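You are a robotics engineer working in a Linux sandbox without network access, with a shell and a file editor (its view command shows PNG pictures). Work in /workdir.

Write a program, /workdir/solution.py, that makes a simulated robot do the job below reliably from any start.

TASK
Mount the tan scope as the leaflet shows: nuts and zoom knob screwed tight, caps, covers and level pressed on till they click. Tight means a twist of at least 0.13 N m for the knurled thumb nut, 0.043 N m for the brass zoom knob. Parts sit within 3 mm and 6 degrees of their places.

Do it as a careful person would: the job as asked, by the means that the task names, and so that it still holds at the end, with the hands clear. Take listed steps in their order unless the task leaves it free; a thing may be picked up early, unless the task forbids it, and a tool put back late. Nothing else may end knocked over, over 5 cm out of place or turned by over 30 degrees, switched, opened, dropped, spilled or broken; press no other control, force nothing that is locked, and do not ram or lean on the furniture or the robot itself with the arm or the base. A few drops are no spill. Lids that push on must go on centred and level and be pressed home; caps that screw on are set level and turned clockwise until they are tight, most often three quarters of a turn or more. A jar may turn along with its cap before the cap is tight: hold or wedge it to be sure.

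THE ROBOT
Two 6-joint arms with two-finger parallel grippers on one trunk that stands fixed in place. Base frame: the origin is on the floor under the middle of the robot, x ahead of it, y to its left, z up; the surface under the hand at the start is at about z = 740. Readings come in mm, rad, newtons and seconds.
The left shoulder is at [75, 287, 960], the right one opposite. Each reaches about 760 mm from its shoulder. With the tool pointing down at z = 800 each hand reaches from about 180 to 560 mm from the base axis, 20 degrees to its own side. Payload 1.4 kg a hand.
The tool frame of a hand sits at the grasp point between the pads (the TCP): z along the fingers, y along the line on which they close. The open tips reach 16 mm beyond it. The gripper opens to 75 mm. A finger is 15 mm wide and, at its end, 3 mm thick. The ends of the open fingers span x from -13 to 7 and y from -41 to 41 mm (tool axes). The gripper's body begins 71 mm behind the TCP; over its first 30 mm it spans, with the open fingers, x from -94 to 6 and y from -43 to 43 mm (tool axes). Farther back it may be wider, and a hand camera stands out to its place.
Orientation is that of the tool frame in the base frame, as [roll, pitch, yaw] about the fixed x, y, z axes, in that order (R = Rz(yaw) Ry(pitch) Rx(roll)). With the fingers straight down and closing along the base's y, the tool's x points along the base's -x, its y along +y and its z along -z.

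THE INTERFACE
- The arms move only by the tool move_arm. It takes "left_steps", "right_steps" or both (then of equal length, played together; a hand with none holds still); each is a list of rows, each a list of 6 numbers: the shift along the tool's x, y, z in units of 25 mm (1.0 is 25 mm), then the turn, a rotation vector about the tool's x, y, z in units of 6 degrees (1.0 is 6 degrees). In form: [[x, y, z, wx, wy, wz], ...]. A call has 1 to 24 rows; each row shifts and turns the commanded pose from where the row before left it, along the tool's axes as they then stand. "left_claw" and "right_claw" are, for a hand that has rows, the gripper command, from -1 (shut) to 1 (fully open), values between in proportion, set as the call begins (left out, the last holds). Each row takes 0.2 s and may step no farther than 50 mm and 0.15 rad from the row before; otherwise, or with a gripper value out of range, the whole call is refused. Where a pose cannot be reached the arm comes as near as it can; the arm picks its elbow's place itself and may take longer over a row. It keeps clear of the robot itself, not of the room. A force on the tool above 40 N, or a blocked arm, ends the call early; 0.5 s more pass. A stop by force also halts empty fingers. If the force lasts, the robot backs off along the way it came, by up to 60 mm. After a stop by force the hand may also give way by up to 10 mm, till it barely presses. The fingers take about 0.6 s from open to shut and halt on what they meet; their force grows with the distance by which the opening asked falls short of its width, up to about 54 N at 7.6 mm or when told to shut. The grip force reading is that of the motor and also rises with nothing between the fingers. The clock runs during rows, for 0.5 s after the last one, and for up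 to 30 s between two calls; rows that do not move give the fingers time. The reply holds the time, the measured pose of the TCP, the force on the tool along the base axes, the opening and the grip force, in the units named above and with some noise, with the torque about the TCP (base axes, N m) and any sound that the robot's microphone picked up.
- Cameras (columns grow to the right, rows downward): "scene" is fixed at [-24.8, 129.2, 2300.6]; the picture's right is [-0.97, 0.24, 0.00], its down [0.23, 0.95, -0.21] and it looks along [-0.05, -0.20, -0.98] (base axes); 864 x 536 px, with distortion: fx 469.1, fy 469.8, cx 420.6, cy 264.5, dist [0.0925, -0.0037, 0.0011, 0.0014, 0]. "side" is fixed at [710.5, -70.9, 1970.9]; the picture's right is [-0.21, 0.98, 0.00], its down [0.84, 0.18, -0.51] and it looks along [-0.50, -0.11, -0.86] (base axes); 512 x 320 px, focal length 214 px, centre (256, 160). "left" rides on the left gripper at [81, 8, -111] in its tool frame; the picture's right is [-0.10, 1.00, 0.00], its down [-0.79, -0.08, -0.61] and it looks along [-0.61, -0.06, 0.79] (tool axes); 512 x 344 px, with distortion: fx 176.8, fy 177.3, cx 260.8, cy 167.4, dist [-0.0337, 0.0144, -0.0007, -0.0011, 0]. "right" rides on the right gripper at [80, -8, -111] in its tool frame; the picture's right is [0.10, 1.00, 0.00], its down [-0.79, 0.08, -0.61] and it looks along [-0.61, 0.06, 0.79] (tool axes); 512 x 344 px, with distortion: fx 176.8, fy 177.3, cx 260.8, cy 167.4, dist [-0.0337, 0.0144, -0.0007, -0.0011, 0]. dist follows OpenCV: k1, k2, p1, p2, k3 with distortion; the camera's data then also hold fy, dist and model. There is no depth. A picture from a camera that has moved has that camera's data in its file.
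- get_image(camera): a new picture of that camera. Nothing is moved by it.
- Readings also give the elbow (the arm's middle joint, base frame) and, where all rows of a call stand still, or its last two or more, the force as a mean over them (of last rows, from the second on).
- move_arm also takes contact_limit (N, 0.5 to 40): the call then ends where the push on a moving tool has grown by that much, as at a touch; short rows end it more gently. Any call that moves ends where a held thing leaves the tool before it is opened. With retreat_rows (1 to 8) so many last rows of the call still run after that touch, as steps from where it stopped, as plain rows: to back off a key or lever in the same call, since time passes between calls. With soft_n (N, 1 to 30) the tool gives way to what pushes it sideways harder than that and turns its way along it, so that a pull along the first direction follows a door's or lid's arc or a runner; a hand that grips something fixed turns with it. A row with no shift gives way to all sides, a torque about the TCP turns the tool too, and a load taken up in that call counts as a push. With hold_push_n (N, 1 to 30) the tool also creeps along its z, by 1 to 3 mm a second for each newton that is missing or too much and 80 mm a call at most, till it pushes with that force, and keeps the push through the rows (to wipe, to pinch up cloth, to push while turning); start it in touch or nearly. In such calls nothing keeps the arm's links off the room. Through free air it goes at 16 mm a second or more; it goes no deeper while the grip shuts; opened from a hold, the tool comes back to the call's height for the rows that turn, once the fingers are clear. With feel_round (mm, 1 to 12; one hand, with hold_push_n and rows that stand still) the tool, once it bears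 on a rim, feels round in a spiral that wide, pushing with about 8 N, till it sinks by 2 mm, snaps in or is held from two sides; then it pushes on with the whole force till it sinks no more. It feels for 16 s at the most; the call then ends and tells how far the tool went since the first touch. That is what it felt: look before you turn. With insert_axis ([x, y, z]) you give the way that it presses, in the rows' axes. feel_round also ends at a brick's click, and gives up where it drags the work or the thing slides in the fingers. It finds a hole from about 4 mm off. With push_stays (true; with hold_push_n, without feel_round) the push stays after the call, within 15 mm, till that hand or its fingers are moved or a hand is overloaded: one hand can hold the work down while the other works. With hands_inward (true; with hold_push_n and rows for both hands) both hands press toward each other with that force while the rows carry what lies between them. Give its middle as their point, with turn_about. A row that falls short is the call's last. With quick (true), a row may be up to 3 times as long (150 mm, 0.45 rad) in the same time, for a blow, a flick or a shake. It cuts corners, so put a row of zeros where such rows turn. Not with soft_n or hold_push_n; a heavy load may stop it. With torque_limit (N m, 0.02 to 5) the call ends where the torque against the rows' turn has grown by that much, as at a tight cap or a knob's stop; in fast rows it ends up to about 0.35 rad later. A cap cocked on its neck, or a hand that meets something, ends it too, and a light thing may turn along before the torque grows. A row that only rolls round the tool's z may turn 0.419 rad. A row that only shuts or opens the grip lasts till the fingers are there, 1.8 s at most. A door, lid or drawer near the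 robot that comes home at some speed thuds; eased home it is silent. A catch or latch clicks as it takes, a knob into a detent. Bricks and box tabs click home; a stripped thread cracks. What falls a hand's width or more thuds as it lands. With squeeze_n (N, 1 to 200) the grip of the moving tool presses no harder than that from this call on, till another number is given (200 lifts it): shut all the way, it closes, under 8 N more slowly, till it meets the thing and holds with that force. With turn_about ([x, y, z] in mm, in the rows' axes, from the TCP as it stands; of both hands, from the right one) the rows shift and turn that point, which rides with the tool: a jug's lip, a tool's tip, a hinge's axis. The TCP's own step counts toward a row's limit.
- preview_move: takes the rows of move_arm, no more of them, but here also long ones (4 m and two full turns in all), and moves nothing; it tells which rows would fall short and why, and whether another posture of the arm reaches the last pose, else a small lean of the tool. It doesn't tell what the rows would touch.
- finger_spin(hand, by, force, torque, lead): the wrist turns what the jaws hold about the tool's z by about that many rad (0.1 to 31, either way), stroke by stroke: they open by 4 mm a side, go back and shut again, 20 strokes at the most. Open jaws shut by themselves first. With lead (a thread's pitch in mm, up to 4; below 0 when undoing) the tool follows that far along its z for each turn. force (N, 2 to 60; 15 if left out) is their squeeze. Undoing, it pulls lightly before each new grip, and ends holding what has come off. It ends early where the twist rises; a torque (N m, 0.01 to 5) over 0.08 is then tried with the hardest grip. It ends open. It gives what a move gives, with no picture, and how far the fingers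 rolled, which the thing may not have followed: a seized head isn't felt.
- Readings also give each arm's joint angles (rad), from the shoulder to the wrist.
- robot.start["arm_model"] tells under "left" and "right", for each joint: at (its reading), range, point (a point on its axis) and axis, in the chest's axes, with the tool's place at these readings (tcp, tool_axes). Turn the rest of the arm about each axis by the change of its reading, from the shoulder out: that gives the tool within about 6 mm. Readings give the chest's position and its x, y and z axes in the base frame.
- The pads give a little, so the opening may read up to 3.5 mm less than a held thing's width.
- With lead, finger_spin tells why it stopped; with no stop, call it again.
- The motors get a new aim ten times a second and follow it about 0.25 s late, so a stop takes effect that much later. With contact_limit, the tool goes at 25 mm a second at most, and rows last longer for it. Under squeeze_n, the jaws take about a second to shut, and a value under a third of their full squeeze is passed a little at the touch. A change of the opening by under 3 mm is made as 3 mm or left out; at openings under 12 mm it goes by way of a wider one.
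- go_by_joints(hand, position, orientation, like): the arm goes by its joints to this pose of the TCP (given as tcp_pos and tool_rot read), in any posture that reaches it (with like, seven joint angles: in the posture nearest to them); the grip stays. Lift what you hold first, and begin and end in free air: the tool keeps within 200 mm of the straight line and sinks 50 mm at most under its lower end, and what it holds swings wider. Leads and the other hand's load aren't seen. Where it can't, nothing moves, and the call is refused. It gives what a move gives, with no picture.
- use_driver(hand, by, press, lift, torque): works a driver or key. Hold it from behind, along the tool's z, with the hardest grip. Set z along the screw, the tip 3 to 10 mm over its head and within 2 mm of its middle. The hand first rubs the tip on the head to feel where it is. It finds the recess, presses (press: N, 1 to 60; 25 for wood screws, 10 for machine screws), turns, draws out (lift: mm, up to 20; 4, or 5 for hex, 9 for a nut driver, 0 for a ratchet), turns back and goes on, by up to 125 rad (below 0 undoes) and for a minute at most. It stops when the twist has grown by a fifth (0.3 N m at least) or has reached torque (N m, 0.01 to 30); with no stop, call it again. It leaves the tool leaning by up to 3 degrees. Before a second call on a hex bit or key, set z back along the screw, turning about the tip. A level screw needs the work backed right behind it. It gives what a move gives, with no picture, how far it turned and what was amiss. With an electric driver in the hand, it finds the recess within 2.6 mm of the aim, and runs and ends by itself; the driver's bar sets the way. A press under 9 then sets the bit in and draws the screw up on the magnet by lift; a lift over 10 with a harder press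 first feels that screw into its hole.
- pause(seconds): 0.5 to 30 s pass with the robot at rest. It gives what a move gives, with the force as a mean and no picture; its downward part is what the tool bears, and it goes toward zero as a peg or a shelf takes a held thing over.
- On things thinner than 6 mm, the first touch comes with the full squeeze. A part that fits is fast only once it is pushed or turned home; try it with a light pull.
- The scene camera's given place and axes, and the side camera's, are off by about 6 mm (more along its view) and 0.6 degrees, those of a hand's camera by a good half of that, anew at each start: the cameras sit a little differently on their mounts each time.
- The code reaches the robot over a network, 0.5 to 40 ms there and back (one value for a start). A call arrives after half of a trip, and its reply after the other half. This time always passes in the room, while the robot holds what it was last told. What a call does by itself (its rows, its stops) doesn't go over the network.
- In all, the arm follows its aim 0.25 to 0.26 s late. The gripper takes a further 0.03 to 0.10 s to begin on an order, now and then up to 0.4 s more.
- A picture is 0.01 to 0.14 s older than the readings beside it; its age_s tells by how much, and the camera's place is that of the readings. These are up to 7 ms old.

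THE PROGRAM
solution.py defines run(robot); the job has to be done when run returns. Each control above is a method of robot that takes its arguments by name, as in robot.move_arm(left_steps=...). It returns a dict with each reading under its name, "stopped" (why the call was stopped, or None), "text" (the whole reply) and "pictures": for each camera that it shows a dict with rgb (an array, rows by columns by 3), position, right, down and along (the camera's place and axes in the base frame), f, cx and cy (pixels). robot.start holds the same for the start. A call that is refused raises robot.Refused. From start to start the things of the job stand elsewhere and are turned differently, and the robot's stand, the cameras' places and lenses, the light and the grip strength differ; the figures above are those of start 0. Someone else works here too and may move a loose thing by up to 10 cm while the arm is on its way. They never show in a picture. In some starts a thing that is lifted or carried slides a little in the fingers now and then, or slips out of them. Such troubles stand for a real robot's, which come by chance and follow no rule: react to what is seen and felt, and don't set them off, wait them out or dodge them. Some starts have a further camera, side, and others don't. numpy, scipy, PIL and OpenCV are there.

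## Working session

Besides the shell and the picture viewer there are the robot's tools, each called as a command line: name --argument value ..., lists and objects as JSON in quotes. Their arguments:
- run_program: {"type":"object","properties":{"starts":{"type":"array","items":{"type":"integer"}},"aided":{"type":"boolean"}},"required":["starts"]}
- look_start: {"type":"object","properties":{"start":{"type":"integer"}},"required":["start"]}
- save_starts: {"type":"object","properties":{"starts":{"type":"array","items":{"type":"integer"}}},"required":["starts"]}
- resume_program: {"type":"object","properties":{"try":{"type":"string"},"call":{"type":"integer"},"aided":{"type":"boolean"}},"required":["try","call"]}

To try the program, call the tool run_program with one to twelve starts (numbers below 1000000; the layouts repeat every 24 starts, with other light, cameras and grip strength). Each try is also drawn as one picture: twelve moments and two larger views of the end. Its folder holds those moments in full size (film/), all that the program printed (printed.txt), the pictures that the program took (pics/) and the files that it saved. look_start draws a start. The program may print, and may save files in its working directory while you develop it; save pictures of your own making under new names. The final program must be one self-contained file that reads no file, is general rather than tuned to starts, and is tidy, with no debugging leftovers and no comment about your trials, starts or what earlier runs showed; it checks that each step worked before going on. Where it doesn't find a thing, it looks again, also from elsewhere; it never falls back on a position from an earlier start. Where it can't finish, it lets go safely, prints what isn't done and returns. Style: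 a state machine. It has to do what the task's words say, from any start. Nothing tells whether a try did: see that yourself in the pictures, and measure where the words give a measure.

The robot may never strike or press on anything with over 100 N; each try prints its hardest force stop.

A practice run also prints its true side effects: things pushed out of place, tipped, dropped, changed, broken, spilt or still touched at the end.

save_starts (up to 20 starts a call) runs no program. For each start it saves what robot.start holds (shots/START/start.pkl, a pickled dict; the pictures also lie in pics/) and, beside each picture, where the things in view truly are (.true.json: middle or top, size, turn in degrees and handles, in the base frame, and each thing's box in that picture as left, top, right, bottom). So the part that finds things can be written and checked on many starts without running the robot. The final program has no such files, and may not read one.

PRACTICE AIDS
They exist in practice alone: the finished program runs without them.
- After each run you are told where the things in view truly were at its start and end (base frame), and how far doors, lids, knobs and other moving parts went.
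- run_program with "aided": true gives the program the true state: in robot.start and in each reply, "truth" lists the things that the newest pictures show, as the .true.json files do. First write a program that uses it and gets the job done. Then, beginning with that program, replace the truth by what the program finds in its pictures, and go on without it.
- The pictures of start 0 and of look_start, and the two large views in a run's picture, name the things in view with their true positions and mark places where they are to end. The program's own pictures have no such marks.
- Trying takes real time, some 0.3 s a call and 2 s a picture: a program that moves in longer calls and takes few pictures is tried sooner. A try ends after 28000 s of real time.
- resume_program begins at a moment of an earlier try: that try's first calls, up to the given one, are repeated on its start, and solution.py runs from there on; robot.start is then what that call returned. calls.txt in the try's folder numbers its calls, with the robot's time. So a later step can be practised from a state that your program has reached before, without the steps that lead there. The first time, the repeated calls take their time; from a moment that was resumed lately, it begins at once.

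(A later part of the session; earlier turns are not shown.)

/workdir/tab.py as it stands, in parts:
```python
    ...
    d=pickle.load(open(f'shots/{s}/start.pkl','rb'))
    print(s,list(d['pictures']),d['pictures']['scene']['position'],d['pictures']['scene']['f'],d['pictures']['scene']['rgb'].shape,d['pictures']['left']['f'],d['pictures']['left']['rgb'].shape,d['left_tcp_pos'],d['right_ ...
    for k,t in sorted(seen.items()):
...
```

View /tmp/m.png

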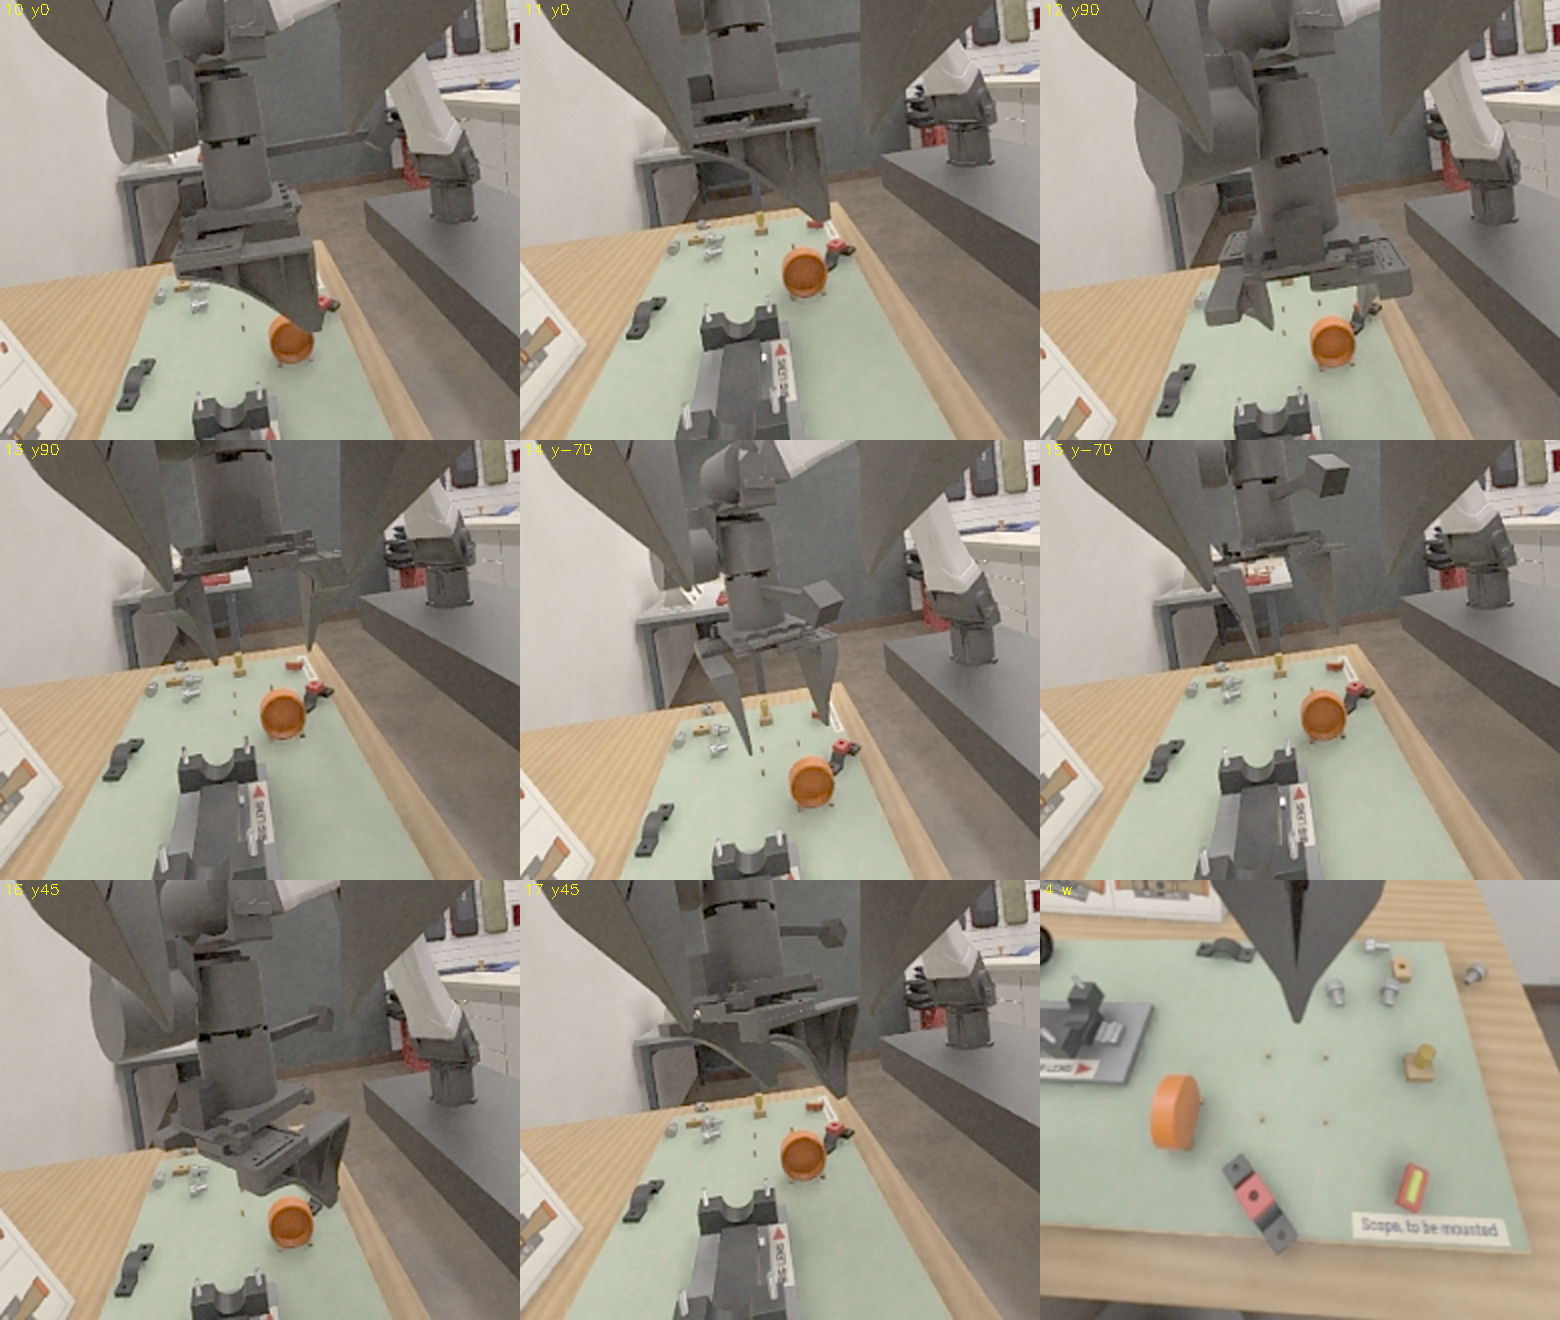

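```bash
cd /workdir; mkdir -p src; cat > src/a_geom.py <<'E'
import itertools
import math

import cv2
import numpy as np
from scipy.spatial.transform import Rotation

# ---------------------------------------------------------------------------
# Rigid motions. Poses are 4 x 4 matrices, lengths are millimetres.
# ---------------------------------------------------------------------------

DEG = math.pi / 180
X, Y, Z = np.eye(3)
DOWN = np.diag([-1.0, 1.0, -1.0])


def norm(v):
    return float(np.linalg.norm(v))


def unit(v):
    v = np.asarray(v, float)
    return v / np.maximum(np.linalg.norm(v, axis=-1, keepdims=True), 1e-12)


def turn(vector):
    """Rotation matrix of a rotation vector."""
    return cv2.Rodrigues(np.array(vector, float))[0]


def rotvec(matrix):
    return Rotation.from_matrix(matrix[:3, :3]).as_rotvec()


def rot(axis, degrees):
    return turn(np.asarray(axis) * degrees * DEG)


def pose(position=(0, 0, 0), rotation=None):
    result = np.eye(4)
    result[:3, 3] = position
    if rotation is not None:
        result[:3, :3] = rotation
    return result


def inverse(frame):
    return pose(-frame[:3, :3].T @ frame[:3, 3], frame[:3, :3].T)


def apply(frame, points):
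    return np.asarray(points, float) @ frame[:3, :3].T + frame[:3, 3]


def shifted(frame, shift):
    return pose(frame[:3, 3] + shift, frame[:3, :3])


def nudged(frame, twist):
    """The frame shifted and turned about its own origin, along the outer axes."""
    return pose(frame[:3, 3] + twist[:3], turn(twist[3:]) @ frame[:3, :3])


def twist_between(start, end):
    return np.r_[end[:3, 3] - start[:3, 3], rotvec(end[:3, :3] @ start[:3, :3].T)]


def angle_between(a, b):
    return math.degrees(math.acos(np.clip(unit(a) @ unit(b), -1, 1)))


def align(a, b):
    """Smallest rotation that takes direction a to direction b."""
    axis = np.cross(unit(a), unit(b))
    if norm(axis) < 1e-9:
        axis = np.cross(a, X if abs(unit(a)[0]) < 0.9 else Y)
    return rot(unit(axis), angle_between(a, b))


def hand_axes(yaw=0.0, lean=0.0, side=0.0):
    """Tool axes: fingers down, leaned away from the camera, then yawed."""
    return rot(Z, yaw) @ rot(Y, -lean) @ rot(X, side) @ DOWN


E
cat > src/b_mesh.py <<'E'
# ---------------------------------------------------------------------------
# Triangle meshes
# ---------------------------------------------------------------------------

# Rough look of each material under neutral light; None marks the unknown.
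COLOURS = {
    "unknown": (120, 115, 110), "table": (176, 136, 92), "green": (128, 143, 120),
    "black": (46, 46, 48), "steel": (140, 140, 146), "plate": (104, 104, 114),
    "tan": (146, 116, 72), "brass": (150, 116, 36), "orange": (182, 82, 32),
    "red": (158, 46, 42), "lime": (184, 192, 84), "wood": (152, 114, 74),
    "finger": (36, 36, 35), "hole": (20, 18, 18), "label": (190, 184, 170),
}
MATERIAL = {name: index for index, name in enumerate(COLOURS)}
PALETTE = np.array(list(COLOURS.values()), float)


class Solid:
    """Triangles with one material each; 'quiet' solids hide things but give no edges."""

    def __init__(self, vertices, faces, materials, quiet=False):
        self.vertices = np.array(vertices, float)
        self.faces = np.array(faces, int)
        self.materials = np.array([MATERIAL[name] for name in materials])
        self.quiet = quiet

    def at(self, position=(0, 0, 0), rotation=None):
        self.vertices = apply(pose(position, rotation), self.vertices)
        return self


def lathe(profile, material, sides=32, quiet=False):
    """Solid of revolution about z; the (radius, z) profile runs anticlockwise."""
    names = [material] * (len(profile) - 1) if isinstance(material, str) else material
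    angles = np.arange(sides) * 2 * math.pi / sides
    vertices, rings = [], []
    for radius, height in profile:
        count = sides if radius > 0 else 1
        rings.append(len(vertices) + np.arange(sides + 1) % count)
        vertices += [(radius * math.cos(a), radius * math.sin(a), height) for a in angles[:count]]
    faces, materials = [], []
    for low, high, name in zip(rings, rings[1:], names):
        for k in range(sides):
            for face in ((low[k], low[k + 1], high[k + 1]), (low[k], high[k + 1], high[k])):
                if len(set(face)) == 3:
                    faces.append(face)
                    materials.append(name)
    return Solid(vertices, faces, materials, quiet)


def rod(radius, low, high, material, sides=24, quiet=False):
    return lathe([(0, low), (radius, low), (radius, high), (0, high)], material, sides, quiet)


def ear_triangles(outline):
    """Triangulates a simple anticlockwise polygon."""
    def area(a, b, c):
        return (b[0] - a[0]) * (c[1] - a[1]) - (b[1] - a[1]) * (c[0] - a[0])

    left, triangles = list(range(len(outline))), []
    while len(left) > 3:
        for k in range(len(left)):
            ear = left[k - 2], left[k - 1], left[k]
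            a, b, c = (outline[i] for i in ear)
            others = (outline[i] for i in left if i not in ear)
            if area(a, b, c) > 1e-6 and not any(
                    min(area(a, b, p), area(b, c, p), area(c, a, p)) > -1e-6 for p in others):
                break
        triangles.append(ear)
        left.remove(ear[1])
    return triangles + [tuple(left)]


def prism(outline, low, high, material, quiet=False):
    """An anticlockwise (x, z) outline drawn out along y; the two ends may be lists."""
    n = len(outline)
    lows, highs = np.broadcast_to(low, n), np.broadcast_to(high, n)
    vertices = [(x, y, z) for ends in (lows, highs) for (x, z), y in zip(outline, ends)]
    faces = []
    for a, b, c in ear_triangles(outline):
        faces += [(a, b, c), (n + a, n + c, n + b)]
    for a in range(n):
        b = (a + 1) % n
        faces += [(a, n + a, n + b), (a, n + b, b)]
    return Solid(vertices, faces, [material] * len(faces), quiet)


def block(xs, ys, zs, material, quiet=False):
    outline = [(xs[0], zs[0]), (xs[1], zs[0]), (xs[1], zs[1]), (xs[0], zs[1])]
    return prism(outline, ys[0], ys[1], material, quiet)


def arc(radius, start, end, centre_z=0.0, steps=12):
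    return [(radius * math.cos(a), centre_z + radius * math.sin(a))
            for a in np.linspace(start, end, steps + 1)]


class Mesh:
    """Several solids as one shape, with the edges that can show in a picture."""

    def __init__(self, solids):
        starts = np.cumsum([0] + [len(solid.vertices) for solid in solids])
        self.vertices = np.vstack([solid.vertices for solid in solids])
        self.faces = np.vstack([solid.faces + start for solid, start in zip(solids, starts)])
        self.materials = np.concatenate([solid.materials for solid in solids])
        quiet = np.concatenate([[solid.quiet] * len(solid.faces) for solid in solids])
        corners = self.vertices[self.faces]
        self.normals = unit(np.cross(corners[:, 1] - corners[:, 0], corners[:, 2] - corners[:, 0]))
        self.centre = (self.vertices.min(0) + self.vertices.max(0)) / 2
        self.radius = np.linalg.norm(self.vertices - self.centre, axis=1).max()
        sides = {}
        for index in np.flatnonzero(~quiet):
            a, b, c = self.faces[index]
            for edge in ((a, b), (b, c), (c, a)):
                sides.setdefault((min(edge), max(edge)), []).append(index)
        table = np.array([edge + tuple(pair) for edge, pair in sides.items() if len(pair) == 2],
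                         int).reshape(-1, 4)
        bend = (self.normals[table[:, 2]] * self.normals[table[:, 3]]).sum(1)
        painted = self.materials[table[:, 2]] != self.materials[table[:, 3]]
        keep = painted | (bend < 0.9999)
        self.edges, self.edge_faces = table[keep, :2], table[keep, 2:]
        self.sharp = (painted | (bend < math.cos(40 * DEG)))[keep]


E
cat > src/d_vision.py <<'E'
# ---------------------------------------------------------------------------
# Pictures: projection, ray casting and edge matching
# ---------------------------------------------------------------------------

# Brightness and two colour differences; the latter count more, as shadows spare them.
TO_OPPONENT = np.array([[0.33, 0.34, 0.33], [1.0, -1.0, 0.0], [0.45, 0.45, -0.9]])


class Picture:
    """One camera picture with its lens model."""

    def __init__(self, data):
        self.rgb = np.asarray(data["rgb"], np.float32)
        self.height, self.width = self.rgb.shape[:2]
        self.focal = np.array([data["f"], data.get("fy", data["f"])], float)
        self.centre = np.array([data["cx"], data["cy"]], float) - 0.5
        self.dist = np.array(data.get("dist", np.zeros(5)), float)
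        axes = np.array([data["right"], data["down"], data["along"]], float).T
        self.given = pose(data["position"], Rotation.from_matrix(axes).as_matrix())
        self.balance(np.ones(3))

    def balance(self, gain):
        """Takes the camera's brightness and colour cast out."""
        self.colour = cv2.GaussianBlur(self.rgb * np.float32(gain), (0, 0), 0.5)
        self.opponent = self.colour @ np.float32(TO_OPPONENT.T)

    def pixels(self, flat):
        """Pixels of points (x / z, y / z) of the camera's frame."""
        k1, k2, p1, p2, k3 = self.dist
        x, y = flat[..., 0], flat[..., 1]
        r2 = np.minimum(x * x + y * y, 4.0)
        scale = 1 + r2 * (k1 + r2 * (k2 + r2 * k3))
        bent = np.stack([x * scale + 2 * p1 * x * y + p2 * (r2 + 2 * x * x),
                         y * scale + p1 * (r2 + 2 * y * y) + 2 * p2 * x * y], -1)
        return bent * self.focal + self.centre

    def flat(self, pixels):
        pixels = np.asarray(pixels, float)
        flat = (pixels - self.centre) / self.focal
        for _ in range(6):
            flat = flat + (pixels - self.pixels(flat)) / self.focal
        return flat

    def inside(self, pixels, margin=2):
        return ((pixels >= margin) & (pixels < np.array([self.width, self.height]) - 1 - margin)).all(-1)

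    def sample(self, image, pixels):
        """Image values at an (n, m, 2) array of pixels."""
        pixels = np.float32(pixels)
        return cv2.remap(image, pixels[..., 0], pixels[..., 1], cv2.INTER_CUBIC,
                         borderMode=cv2.BORDER_REPLICATE)


def flatten(points):
    return points[..., :2] / np.maximum(points[..., 2:], 1e-3)


def rays_of(flat):
    return np.concatenate([flat, np.ones(flat.shape[:-1] + (1,))], -1)


def cast(bodies, flat):
    """First hit of each ray on (mesh, pose in the camera's frame) pairs.

    Gives the depth, the body's index (-1 for none), the material and the normal.
    """
    rays = np.float32(rays_of(flat))
    lengths = np.linalg.norm(rays, axis=1)
    depth = np.full(len(rays), np.inf)
    owner = np.full(len(rays), -1)
    material = np.zeros(len(rays), int)
    normal = np.zeros((len(rays), 3))
    for index, (mesh, frame) in enumerate(bodies):
        centre = apply(frame, mesh.centre)
        gap = centre @ centre - mesh.radius ** 2
        near = np.flatnonzero(rays @ centre > lengths * math.sqrt(gap)) if gap > 0 else np.arange(len(rays))
        if not len(near):
            continue
        corners = apply(frame, mesh.vertices)[mesh.faces]
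        normals = mesh.normals @ frame[:3, :3].T
        offsets = (normals * corners[:, 0]).sum(1)
        front = np.flatnonzero((offsets < -1e-6) & (corners[..., 2].max(1) > 1))
        if not len(front):
            continue
        corners = corners[front]
        walls = np.float32(unit(np.cross(corners, np.roll(corners, -1, 1))))
        for chunk in np.array_split(near, 1 + len(near) * len(front) // 400000):
            bundle = rays[chunk]
            hit = bundle @ walls[:, 0].T < 1e-6
            hit &= bundle @ walls[:, 1].T < 1e-6
            hit &= bundle @ walls[:, 2].T < 1e-6
            ray, face = np.nonzero(hit)
            ray, face = chunk[ray], front[face]
            distance = offsets[face] / np.minimum((rays[ray] * normals[face]).sum(1), -1e-9)
            order = np.argsort(-distance)
            order = order[distance[order] < depth[ray[order]]]
            ray, face = ray[order], face[order]
            depth[ray], owner[ray] = distance[order], index
            material[ray], normal[ray] = mesh.materials[face], normals[face]
    return depth, owner, material, normal


def edge_samples(mesh, frame, picture, spacing):
    """Points along the outlines and creases of a mesh: their edges and places along these."""
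    vertices = apply(frame, mesh.vertices)
    facing = ((mesh.normals @ frame[:3, :3].T) * vertices[mesh.faces[:, 0]]).sum(1) < 0
    first, second = facing[mesh.edge_faces].T
    chosen = np.flatnonzero((first != second) | (mesh.sharp & first))
    start, end = vertices[mesh.edges[chosen, 0]], vertices[mesh.edges[chosen, 1]]
    ahead = np.maximum(start[:, 2], end[:, 2]) > 25
    chosen, start, end = chosen[ahead], start[ahead], end[ahead]
    with np.errstate(divide="ignore", invalid="ignore"):
        cut = (25 - start[:, 2]) / (end[:, 2] - start[:, 2])
    low, high = np.where(start[:, 2] < 25, cut, 0.0), np.where(end[:, 2] < 25, cut, 1.0)
    a, b = start + low[:, None] * (end - start), start + high[:, None] * (end - start)
    length = np.linalg.norm(flatten(a) - flatten(b), axis=1) * picture.focal[0]
    total = np.r_[0, np.cumsum(np.minimum(length / spacing, 150))]
    marks = np.arange(0.5, total[-1])
    k = np.searchsorted(total, marks) - 1
    share = (marks - total[k]) / (total[k + 1] - total[k])
    share = share / b[k, 2] / (share / b[k, 2] + (1 - share) / a[k, 2])
    return chosen[k], low[k] + share * (high[k] - low[k])


def edge_points(mesh, edges, along):
    start, end = mesh.vertices[mesh.edges[edges, 0]], mesh.vertices[mesh.edges[edges, 1]]
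    return start + along[:, None] * (end - start), end - start


class Edges:
    """The visible model edges of a scene, each with its match strength across the edge."""

    STEP = 0.5

    def __init__(self, picture, bodies, spacings, reach):
        """spacings maps the index of each body to be matched to its sample spacing in pixels."""
        self.picture = picture
        rows = []
        for index, spacing in spacings.items():
            mesh, frame = bodies[index]
            edges, along = edge_samples(mesh, frame, picture, spacing)
            local, tangent = edge_points(mesh, edges, along)
            rows.append((np.full(len(edges), index), edges, along, local,
                         apply(frame, local), tangent @ frame[:3, :3].T))
        self.owner, self.edge, self.along, self.local, self.points, tangent = (
            np.concatenate(column) for column in zip(*rows))
        self.flat = flatten(self.points)
        run = unit(tangent[:, :2] - self.flat * tangent[:, 2:])
        self.across = np.stack([-run[:, 1], run[:, 0]], 1)
        self.keep(picture.inside(picture.pixels(self.flat)) & (np.abs(self.flat) < 1.8).all(1))
        self.keep(cast(bodies, self.flat)[0] > self.points[:, 2] - 1.0)
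        self.offsets = np.arange(-reach, reach + 0.01, self.STEP)
        self.strength = np.zeros((0, len(self.offsets)))
        self.weight = np.zeros(0)
        if len(self.owner):
            self.measure(bodies)

    def keep(self, mask):
        for name, value in vars(self).items():
            if name != "offsets" and isinstance(value, np.ndarray):
                setattr(self, name, value[mask])

    def beside(self, offsets):
        steps = np.asarray(offsets)[None, :, None] / self.picture.focal[0]
        return self.flat[:, None] + steps * self.across[:, None]

    def measure(self, bodies):
        count = len(self.owner)
        depth, owner, material, normal = cast(bodies, self.beside([-2.4, -0.8, 0.8, 2.4]).reshape(-1, 2))
        depth, owner, material = (value.reshape(count, 4) for value in (depth, owner, material))
        normal = normal.reshape(count, 4, 3)
        wide = np.arange(self.offsets[0] - 2, self.offsets[-1] + 2.01, self.STEP)
        pixels = self.picture.pixels(self.beside(wide))
        line = self.picture.sample(self.picture.opponent, pixels)
        before, after = line[:, :-8], line[:, 8:]
        slope = line[:, 6:-2] - line[:, 2:-6]
        expected = (PALETTE @ TO_OPPONENT.T)[material[:, 1:3]]
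        contrast = expected[:, 1] - expected[:, 0]
        size = np.linalg.norm(contrast, axis=1)
        signed = np.einsum("nmc,nc->nm", slope, unit(contrast)) / np.maximum(size, 1)[:, None]
        unsure = (size < 18) | np.isin(material[:, 1:3], VAGUE).any(1)
        either = np.linalg.norm(slope, axis=2) / np.where(size < 18, 30, 60)[:, None]
        strength = np.where(unsure[:, None], either, np.maximum(signed, 0))
        for side, look in ((1, before), (2, after)):
            strength = strength * (0.15 + 0.85 * resemblance(look, material[:, side, None]))
        self.strength = strength * self.picture.inside(pixels[:, 4:-4], 1)
        self.materials = material[:, 1:3]
        plain = material[:, 1] == material[:, 2]
        flush = plain & ((normal[:, 1] * normal[:, 2]).sum(1) > 0.8)
        crowded = ((material[:, 0] != material[:, 1]) | (material[:, 2] != material[:, 3]))
        hidden = ((depth[:, 1:3] < self.points[:, 2:] - 3) & (owner[:, 1:3] != self.owner[:, None])).any(1)
        self.weight = np.where(plain, 0.25, 1.0) * np.where(crowded, 0.4, 1.0) * np.where(unsure, 0.6, 1.0)
        self.keep(~flush & ~hidden)

    def match(self, guess, spread):
        """Where the edge lies across each sample, near the guess, and how clearly it shows."""
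        strength = self.strength
        peak = np.zeros(strength.shape, bool)
        peak[:, 1:-1] = (strength[:, 1:-1] >= strength[:, :-2]) & (strength[:, 1:-1] > strength[:, 2:])
        away = (self.offsets[None] - guess[:, None]) / np.reshape(spread, (-1, 1))
        best = np.argmax(np.minimum(strength, 0.6) * peak * np.exp(-0.5 * away ** 2), 1)
        rows = np.arange(len(best))
        best = np.clip(best, 1, len(self.offsets) - 2)
        left, middle, right = strength[rows, best - 1], strength[rows, best], strength[rows, best + 1]
        fine = np.clip(0.5 * (left - right) / np.minimum(left - 2 * middle + right, -1e-6), -1, 1)
        clarity = np.clip((middle - 0.06) / 0.24, 0, 1) * peak[rows, best]
        return self.offsets[best] + fine * self.STEP, clarity

    def shift_of(self, points):
        """How far the samples have moved across their edges when they lie at these points."""
        return ((flatten(points) - self.flat) * self.across).sum(-1) * self.picture.focal[0]

    def gradient(self, points):
        """Pixels across the edge per millimetre along the camera's axes."""
        lateral = self.across * self.picture.focal[0] / points[:, 2:]
        return np.c_[lateral, -(lateral * flatten(points)).sum(1)]


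VAGUE = [MATERIAL["unknown"], MATERIAL["steel"]]


def resemblance(look, material):
    """From 0 to 1: could this colour be that material, lit or shaded?"""
    expected = (PALETTE @ TO_OPPONENT.T)[material]
    bright = np.maximum(look[..., 0], 1)
    hue = look[..., 1:] / (bright[..., None] + 25) - expected[..., 1:] / (expected[..., :1] + 25)
    tolerance = 0.10 + 0.3 * np.linalg.norm(expected[..., 1:], axis=-1) / (expected[..., 0] + 25)
    shade = np.log((bright + 25) / (expected[..., 0] + 25))
    shade = shade / np.where(material == MATERIAL["steel"], 0.6, 0.42)
    misfit = (hue ** 2).sum(-1) / tolerance ** 2 + shade ** 2
    return np.where(material == MATERIAL["unknown"], 1.0, np.exp(-0.5 * misfit))


E
cat > /tmp/t.py <<'E'
import pickle
for f in ('a_geom','b_mesh','d_vision'): exec(open(f'/workdir/src/{f}.py').read())
np.set_printoptions(precision=1,suppress=True)
L=pickle.load(open('/workdir/runs/005_start7/log.pkl','rb'))
def bp(i,X,Y,z,c=(432,200),s=2.2):
    P=Picture(L[i]['pic']); u=np.array([c[0]-X/s-.5,c[1]-Y/s-.5]); r=P.given[:3,:3]@rays_of(P.flat(u)); o=P.given[:3,3]
    return o+r*(z-o[2])/r[2]-[380,-80,0]
for n,X,Y,z in (('base',177,198,762),('base',553,245,762),('base',80,420,762),('stud',219,191,827),('stud',495,228,827),('stud',148,385,827),('stud',508,432,827),('sad',128,410,810),('sad',190,415,810),('sad',212,190,810),('sad',260,194,810)):
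    print(n,bp(4,X,Y,z))
E
python3 /tmp/t.py
```

```text
base [ 41.9 102.5 762. ]
base [ 39.  -96.3 762. ]
base [-48.8 104.  762. ]
stud [ 26.5  51.8 827. ]
stud [ 24.  -50.2 827. ]
stud [-31.1  52.4 827. ]
stud [-30.2 -49.5 827. ]
sad [-38.7  63.6 810. ]
sad [-37.8  43.8 810. ]
sad [ 32.3  62.5 810. ]
sad [ 32.9  41.9 810. ]
```

```bash
cd /workdir; cat > /tmp/t.py <<'E'
import pickle
for f in ('a_geom','b_mesh','d_vision'): exec(open(f'/workdir/src/{f}.py').read())
np.set_printoptions(precision=1,suppress=True)
L=pickle.load(open('/workdir/runs/005_start7/log.pkl','rb'))
# orthographic rectification on a plane z
def rect(i,z,xr,yr,s=4):
    P=Picture(L[i]['pic']); xs=np.arange(xr[1],xr[0],-1/s); ys=np.arange(yr[1],yr[0],-1/s)
    G=np.stack(np.broadcast_arrays(xs[:,None]+380,ys[None,:]-80,z),-1)
    px=P.pixels(flatten(apply(inverse(P.given),G)))
    im=np.clip(255*(np.clip(P.sample(P.rgb,px),0,255)/255)**0.7,0,255).astype(np.uint8)[...,::-1].copy()
    for y in range(int(np.ceil(yr[0]/10)*10),yr[1],10):
        c=int((yr[1]-y)*s); cv2.line(im,(c,0),(c,8),(0,255,255)); 
        if y%20==0: cv2.putText(im,str(y),(c-12,20),0,0.4,(0,255,255))
    for x in range(int(np.ceil(xr[0]/10)*10),xr[1],10):
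        c=int((xr[1]-x)*s); cv2.line(im,(0,c),(8,c),(0,255,255)); cv2.putText(im,str(x),(10,c+4),0,0.4,(0,255,255))
    return im
cv2.imwrite('/tmp/m.png',np.vstack([rect(20,786,(60,165),(40,390)),rect(25,786,(60,165),(40,390)),rect(24,786,(60,165),(40,390))]))
E
python3 /tmp/t.py
```

```text
(no output)
```

View /tmp/m.png

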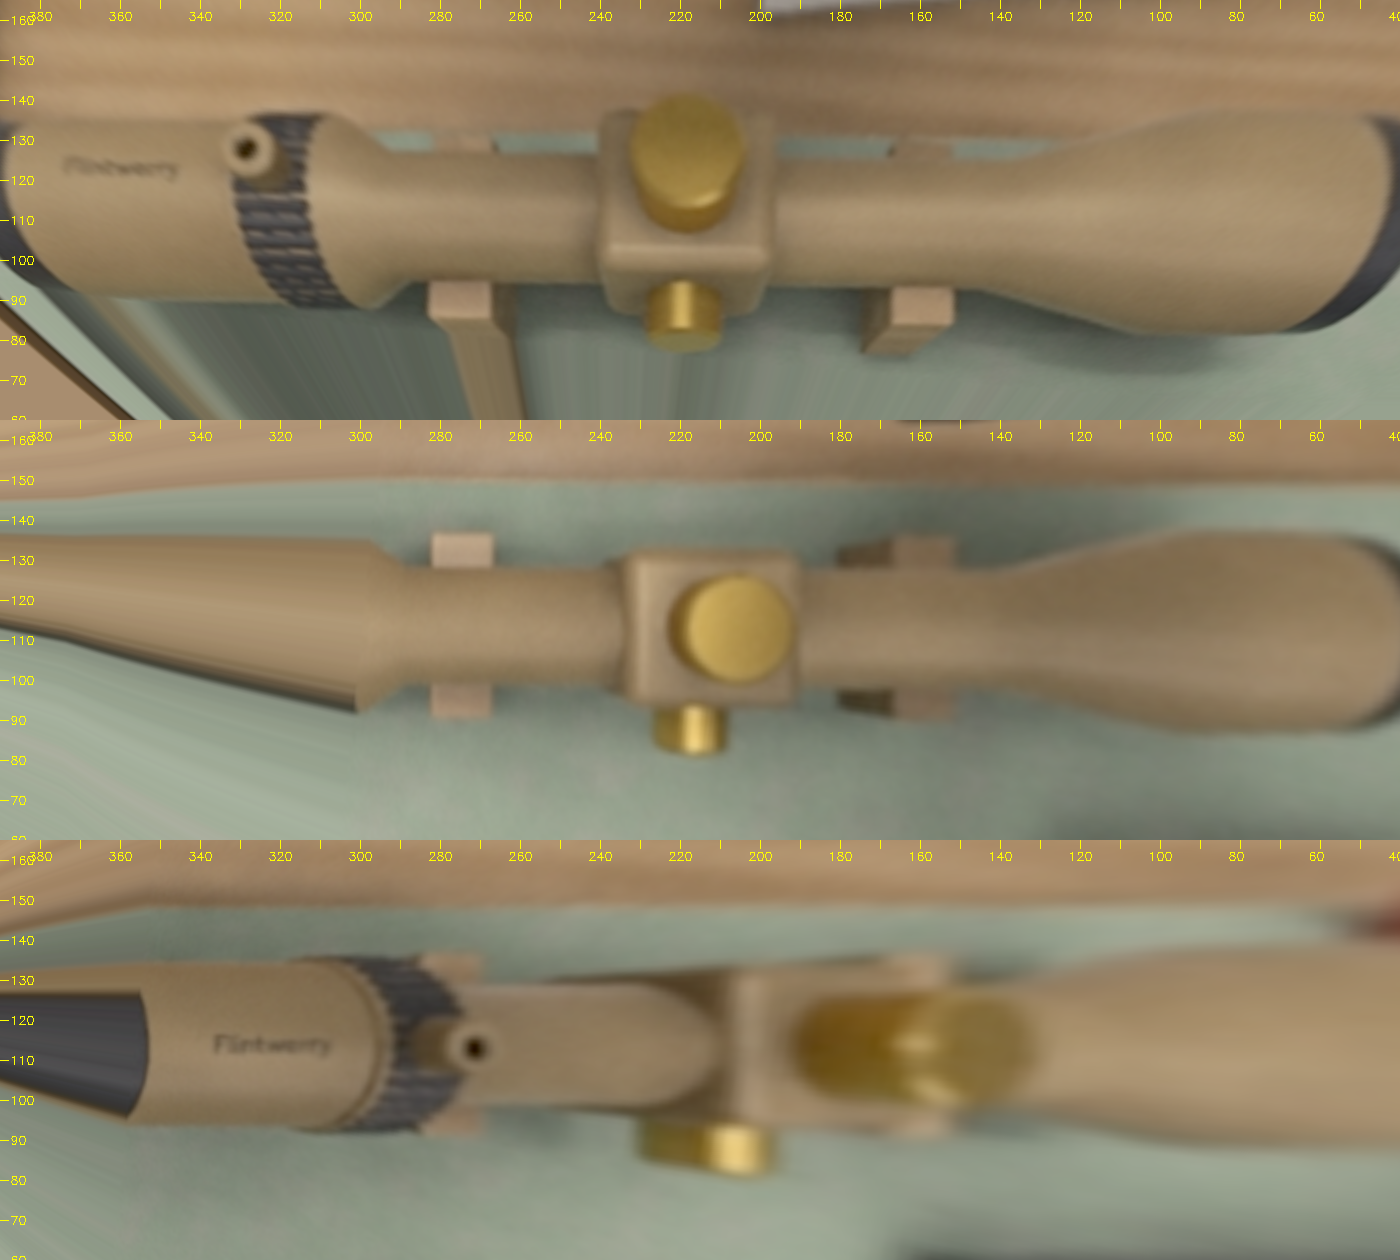

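```bash
cd /workdir; cat > dev/pm.py <<'E'
# parametric models for offline fitting
P0=dict(
 base_top=762, sad_top=810, sad_x=36, sad_y0=40, sad_y1=60, sad_bot=790, sad_r=15.2, axis_z=812, stud_x=28, stud_y=50, stud_r=2.5, stud_top=827,
 beam_x=17, beam_y=66, beam_top=789, beam_bot=772, rail_x=10.5, rail_y=84, rail_top=774,
 s_tube=15, s_obj=26, s_c0=-78, s_c1=-120, s_ring0=-144, s_e0=75, s_e1=83, s_z0=85, s_z1=100, s_zr=22, s_eye=20.5, s_ring1=144,
 s_by=2, s_bh=18, s_bx=18, s_bz=18, s_tr=11, s_tz=33, s_sr=8.5, s_sx=31, s_ky=92, s_kz=27, s_kr=5, s_kh=2, s_in0=23, s_in1=17.5,
 cr_y0=-50, cr_y1=58, cr_h=7, cr_x=22, cr_top=786,
 n_r=10.3, n_sr=5.5, n_h=12, n_hole=2.5,
 k_r=7.3, k_z0=1, k_sr=5, k_z1=-9, k_tr=2,
 kb_x=11, kb_y=11, kb_top=767, lb_x=14,lb_y=8, lb_top=762, lb_cx=115, lb_cy=-370,
 peg_x0=-55, peg_x1=-5, peg_y0=-240, peg_y1=-290, peg_r=2, peg_top=760,
 st_t=6, st_ri=15.2, st_ro=20.5, st_c=-0.5, st_w=10, st_x=36, st_hole=3.2, seat_x=13, seat_z0=18, seat_z1=27, seat_hole=4.5, seat_w=10,
 l_x=15, l_y=8, l_z0=6, l_z1=18, l_vx=11, l_vy=3.3, l_vz=19, l_pr=4.5,
 lc_r=17, lc_h=21, lc_in=12, sc_r=14, sc_h=20, sc_in=9, bc_r=29, bc_h=18, bc_in=26.3, sv_r=23.5, sv_h=18, sv_in=21,
)
YAX=rot(X,-90)   # lathe z -> +y
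def hole(r,x,z,y=0): return lathe([(r,0.05),(0,0.05)],'hole',16).at((x,y,z))
def disc(r,z,mat='hole',x=0,y=0): return rod(r,z-0.3,z+0.05,mat,16).at((x,y,0))
def m_board(p):
    s=[block((-155,155),(-430,430),(740,751.9),'wood',True),block((-155,155),(-430,430),(751.8,752),'green'),
       block((-45,45),(-100,100),(752,p['base_top']),'plate'),
       block((-p['rail_x'],p['rail_x']),(-p['rail_y'],p['rail_y']),(p['base_top'],p['rail_top']),'steel',True),
       block((-p['beam_x'],p['beam_x']),(-p['beam_y'],p['beam_y']),(p['beam_bot'],p['beam_top']),'black')]
    a=math.asin((p['axis_z']-p['sad_top'])/p['sad_r'])
    out=[(-p['sad_x'],p['sad_bot']),(p['sad_x'],p['sad_bot']),(p['sad_x'],p['sad_top'])]+arc(p['sad_r'],-a,-math.pi+a,p['axis_z'])+[(-p['sad_x'],p['sad_top'])]
    for sy in (-1,1):
        s.append(prism(out,*sorted((sy*p['sad_y0'],sy*p['sad_y1'])),'black'))
        for sx in (-1,1): s.append(rod(p['stud_r'],p['sad_top'],p['stud_top'],'steel',16).at((sx*p['stud_x'],sy*p['stud_y'],0)))
    for x in (p['peg_x0'],p['peg_x1']):
        for y in (p['peg_y0'],p['peg_y1']): s.append(rod(p['peg_r'],752,p['peg_top'],'wood',12).at((x,y,0)))
    s.append(block((-20-p['kb_x'],-20+p['kb_x']),(-370-p['kb_y'],-370+p['kb_y']),(752,p['kb_top']),'wood'))
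    s.append(block((p['lb_cx']-p['lb_x'],p['lb_cx']+p['lb_x']),(p['lb_cy']-p['lb_y'],p['lb_cy']+p['lb_y']),(752,p['lb_top']),'wood'))
    for y in (p['cr_y0'],p['cr_y1']):
        o=[(-p['cr_x'],752),(p['cr_x'],752),(p['cr_x'],p['cr_top']),(15.3,p['cr_top']),(15.3,771),(-15.3,771),(-15.3,p['cr_top']),(-p['cr_x'],p['cr_top'])]
        s.append(prism(o,215+y-p['cr_h'],215+y+p['cr_h'],'wood').at((110,0,0)))
    return s
def m_table(p): return [block((-260,700),(-900,900),(720,740),'table',True)]
def m_scope(p):
    r=p['s_tube']
    prof=[(0,-143),(p['s_in0'],-143),(p['s_in0'],-151),(p['s_obj'],-151),(p['s_obj'],p['s_ring0']),(p['s_obj'],p['s_c1']),(r,p['s_c0']),(r,p['s_e0']),(p['s_eye'],p['s_e1']),(p['s_eye'],p['s_z0']),(p['s_zr'],p['s_z0']),(p['s_zr'],p['s_z1']),(p['s_eye'],p['s_z1']),(p['s_eye'],p['s_ring1']),(p['s_eye'],151),(p['s_in1'],151),(p['s_in1'],145),(0,145)]
    m=['hole','hole','black','black','tan','tan','tan','tan','tan','black','black','black','tan','black','black','hole','hole']
    by=p['s_by']
    return [lathe(prof,m).at(rotation=YAX),block((-p['s_bx'],p['s_bx']),(by-p['s_bh'],by+p['s_bh']),(-p['s_bz'],p['s_bz']),'tan'),
      rod(p['s_tr'],p['s_bz'],p['s_tz'],'brass').at((0,by,0)),rod(p['s_sr'],p['s_bx'],p['s_sx'],'brass').at((0,by,0),rot(Y,-90)),
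      rod(p['s_kr'],21,p['s_kz'],'tan',16).at((0,p['s_ky'],0)),disc(p['s_kh'],p['s_kz'],y=p['s_ky'])]
def m_nut(p):
    z=14.5-p['n_h']
    return [lathe([(0,-14.4),(p['n_hole'],-14.5),(p['n_sr'],-14.5),(p['n_sr'],z),(p['n_r'],z),(p['n_r'],14.5),(0,14.5)],['hole']+['steel']*5,24)]
def m_knob(p):
    return [lathe([(0,-17),(p['k_tr'],-17),(p['k_tr'],p['k_z1']),(p['k_sr'],p['k_z1']),(p['k_sr'],p['k_z0']),(p['k_r'],p['k_z0']),(p['k_r'],17),(0,17)],['steel']*2+['brass']*5,20)]
def m_strap(p,seat=False):
    a=math.asin(-p['st_c']/p['st_ri']); b=math.asin((p['st_t']-p['st_c'])/p['st_ro']); x=p['st_x']
    o=[(-x,0)]+arc(p['st_ri'],math.pi-a,a,p['st_c'])+[(x,0),(x,p['st_t'])]+arc(p['st_ro'],b,math.pi-b,p['st_c'])+[(-x,p['st_t'])]
    s=[prism(o,-p['st_w'],p['st_w'],'black')]+[disc(p['st_hole'],p['st_t'],x=k*p['stud_x']) for k in (-1,1)]
    if seat: s+=[block((-p['seat_x'],p['seat_x']),(-p['seat_w'],p['seat_w']),(p['seat_z0'],p['seat_z1']),'red'),disc(p['seat_hole'],p['seat_z1'])]
    return s
def m_level(p):
    return [block((-p['l_x'],p['l_x']),(-p['l_y'],p['l_y']),(p['l_z0'],p['l_z1']),'red'),block((-p['l_vx'],p['l_vx']),(-p['l_vy'],p['l_vy']),(p['l_z1']-1,p['l_vz']),'lime'),rod(p['l_pr'],0,p['l_z0'],'red',16)]
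def cup(r,h,ri,mat): return [lathe([(0,h/2-2.5),(ri,h/2-2.5),(ri,-h/2),(r,-h/2),(r,h/2),(0,h/2)],mat)]
MODELS={'board':m_board,'table':m_table,'scope':m_scope,'nut':m_nut,'knob':m_knob,'plain':m_strap,'red':lambda p:m_strap(p,True),'level':m_level,
 'lcap':lambda p:cup(p['lc_r'],p['lc_h'],p['lc_in'],'black'),'scap':lambda p:cup(p['sc_r'],p['sc_h'],p['sc_in'],'black'),
 'bcov':lambda p:cup(p['bc_r'],p['bc_h'],p['bc_in'],'orange'),'scov':lambda p:cup(p['sv_r'],p['sv_h'],p['sv_in'],'orange')}
def m_finger():
    o=[(-13,16),(-13,15),(-30,-12),(-60,-35),(-94,-45),(-94,-62),(7,-62),(7,-20),(5,16)]
    t=[3,3,12,18,20,24,24,13,3]
    return o,t
def m_hand(w):
    o,t=m_finger(); t=np.array(t,float)
    return [prism(o,w/2-1,w/2+t+1,'finger',True),prism(o,-w/2-t-1,-w/2+1,'finger',True),block((-94,0),(-50,50),(-200,-58),'finger',True)]
E
cat > dev/ba.py <<'E'
import pickle,sys,glob,json,os
for f in ('src/a_geom','src/b_mesh','src/d_vision','dev/pm'): exec(open(f'/workdir/{f}.py').read())
np.set_printoptions(precision=2,suppress=True,linewidth=170)
def loadlog(run): return pickle.load(open(glob.glob(f'/workdir/runs/{run}*/log.pkl')[0],'rb'))
def truth_objs(things,flip=()):
    O=[]; k=0
    for t in things:
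        n,c,yaw=t['name'],np.array(t['centre']),t['yaw']
        if n=='green work board': O+=[('board',pose([c[0],c[1],0])),('table',pose([c[0],c[1],0]))]
        elif n=='tan scope': O.append(('scope',pose([c[0],c[1],786])))
        elif n=='plain ring strap' and t['tilt']==0: O.append(('plain',pose(c-[0,0,10],rot(Z,yaw+90))))
        elif n=='ring strap with red seat' and t['tilt']==0: O.append(('red',pose(c-[0,0,13.3],rot(Z,yaw+90))))
        elif n=='red spirit level' and t['tilt']==0: O.append(('level',pose(c-[0,0,9.3],rot(Z,yaw+90))))
        elif n=='brass zoom knob': O.append(('knob',pose(c)))
        elif n=='large turret cap' and t['tilt']==0: O.append(('lcap',pose(c+[0,0,.4])))
        elif n=='small turret cap': O.append(('scap',pose(c,rot(Y,-90))))
        elif n=='big lens cover': O.append(('bcov',pose(c,rot(X,90))))
        elif n=='small lens cover': O.append(('scov',pose(c,rot(X,-90))))
        elif n=='knurled thumb nut':
            O.append(('nut',pose(c+[0,0,.3],rot(Z,yaw+90+(180 if k in flip else 0))@rot(Y,90)))); k+=1
    return O
def balance(pic):
    rgb=pic.rgb; g=(rgb[...,1]>rgb[...,0]*1.02)&(rgb[...,1]>rgb[...,2]*1.04)&(rgb[...,1]>70)
    if g.sum()>2000: pic.balance(np.array(COLOURS['green'])/np.median(rgb[g],0))
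class View:
    def __init__(s,e,objs):
        s.e=e; s.pic=Picture(e['pic']); balance(s.pic); s.T=s.pic.given.copy(); s.objs=objs
        s.tool=inverse(s.pic.given)@pose(e['p'],e['R']); s.hand=Mesh(m_hand(e['w']))
    def edges(s,M,reach,sp=2.5):
        iv=inverse(s.T); B=[(M[n],iv@T) for n,T in s.objs]+[(s.hand,s.tool)]
        sp={i:sp*(1.6 if n=='board' else 1) for i,(n,T) in enumerate(s.objs) if n!='table'}
        s.E=Edges(s.pic,B,sp,reach); s.B=B; return s.E
def camfit(v,M,reach,sched):
    E=v.edges(M,reach); W=apply(v.T,E.points); base=pose(v.e['p'])
    for sg in sched:
        pts=apply(inverse(v.T),W); cur=E.shift_of(pts); m,c=E.match(cur,sg); r=m-cur
        w=E.weight*c/(1+(r/(0.5*sg))**2)
        g=E.gradient(pts)@v.T[:3,:3].T; J=-np.c_[g,np.cross(W-v.T[:3,3],g)]
        Lm=np.diag([1/8**2]*3+[1/0.06**2]*3); d0=twist_between(v.pic.given,v.T)
        d=np.linalg.solve(J.T@(J*w[:,None])+Lm,J.T@(w*r)-Lm@d0); v.T=nudged(v.T,d)
    return np.sqrt((w*r*r).sum()/w.sum()),w.sum()/E.weight.sum()
def draw(v,M,sc=3,crop=(0,0,512,200),flip=True,g=0.7):
    E=v.edges(M,3,1.2); im=(255*(v.pic.rgb[crop[1]:crop[3],crop[0]:crop[2],::-1]/255)**g).astype(np.uint8)
    im=cv2.resize(im,None,fx=sc,fy=sc,interpolation=cv2.INTER_CUBIC)
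    m,c=E.match(np.zeros(len(E.flat)),1.5)
    for p,cc,mm in zip((v.pic.pixels(E.flat)-crop[:2]+.5)*sc-.5,c,m):
        cv2.circle(im,(int(round(p[0])),int(round(p[1]))),0 if sc<4 else 1,(0,255,0) if cc>.3 and abs(mm)<.7 else (0,0,255),-1)
    return im[::-1,::-1].copy() if flip else im
def grid(ims,cols,out='/tmp/m.png'):
    while len(ims)%cols: ims.append(ims[0]*0)
    cv2.imwrite(out,np.vstack([np.hstack(ims[i:i+cols]) for i in range(0,len(ims),cols)]))
def alltruth(start):
    seen={}
    for f in glob.glob(f'/workdir/shots/{start}/pics/*.true.json'):
        for t in json.load(open(f))['things']: seen[(t['name'],tuple(t['centre']))]=t
    return [seen[k] for k in sorted(seen)]
E
cat > /tmp/t.py <<'E'
exec(open('/workdir/dev/ba.py').read())
import time
M={n:Mesh(f(P0)) for n,f in MODELS.items()}
L=loadlog('005'); O=truth_objs(alltruth(7))
V={}
for i in (4,8,12,14,17,20,26,25):
    t=time.time();v=V[i]=View(L[i],O); camfit(v,M,12,[8,8,6,6,4,4,3]); r=camfit(v,M,4,[3,2,2,1.5]); d=twist_between(v.pic.given,v.T); print(i,r,d[:3],d[3:]/DEG,time.time()-t)
grid([draw(v,M,2,(60,0,452,170)) for v in V.values()],2)
E
python3 /tmp/t.py
```

```text
4 (np.float64(0.6443476146848937), np.float64(0.3805634318096252)) [-6.8   2.78 -4.5 ] [-1.24 -3.44  0.47] 0.10274410247802734
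8 (np.float64(0.6314756379179274), np.float64(0.42058552529480697)) [-1.25  2.38  7.25] [-1.33 -1.62 -0.62] 0.07918405532836914
12 (np.float64(0.6773293916538723), np.float64(0.3658293165264969)) [-1.79  0.98  2.67] [-1.66 -1.65  0.11] 0.09735989570617676
14 (np.float64(0.601721784979082), np.float64(0.3932679185630427)) [-2.79  2.    6.12] [-1.87 -0.85 -0.28] 0.049170494079589844
17 (np.float64(0.6093640738761026), np.float64(0.36281833038174804)) [-6.96 -3.12  0.8 ] [ 0.28 -3.26  1.35] 0.0603482723236084
20 (np.float64(0.7426450749985839), np.float64(0.23888228395607414)) [-6.37  3.18 -9.32] [-1.5  -3.4  -0.11] 0.08720207214355469
26 (np.float64(0.594191544512675), np.float64(0.3369492419630319)) [-3.85 -5.08  2.25] [-0.18 -1.43  0.73] 0.07767176628112793
25 (np.float64(0.5616069937165812), np.float64(0.3999042163135112)) [-4.77  0.87  1.18] [-0.24 -0.21  0.78] 0.07752799987792969
```

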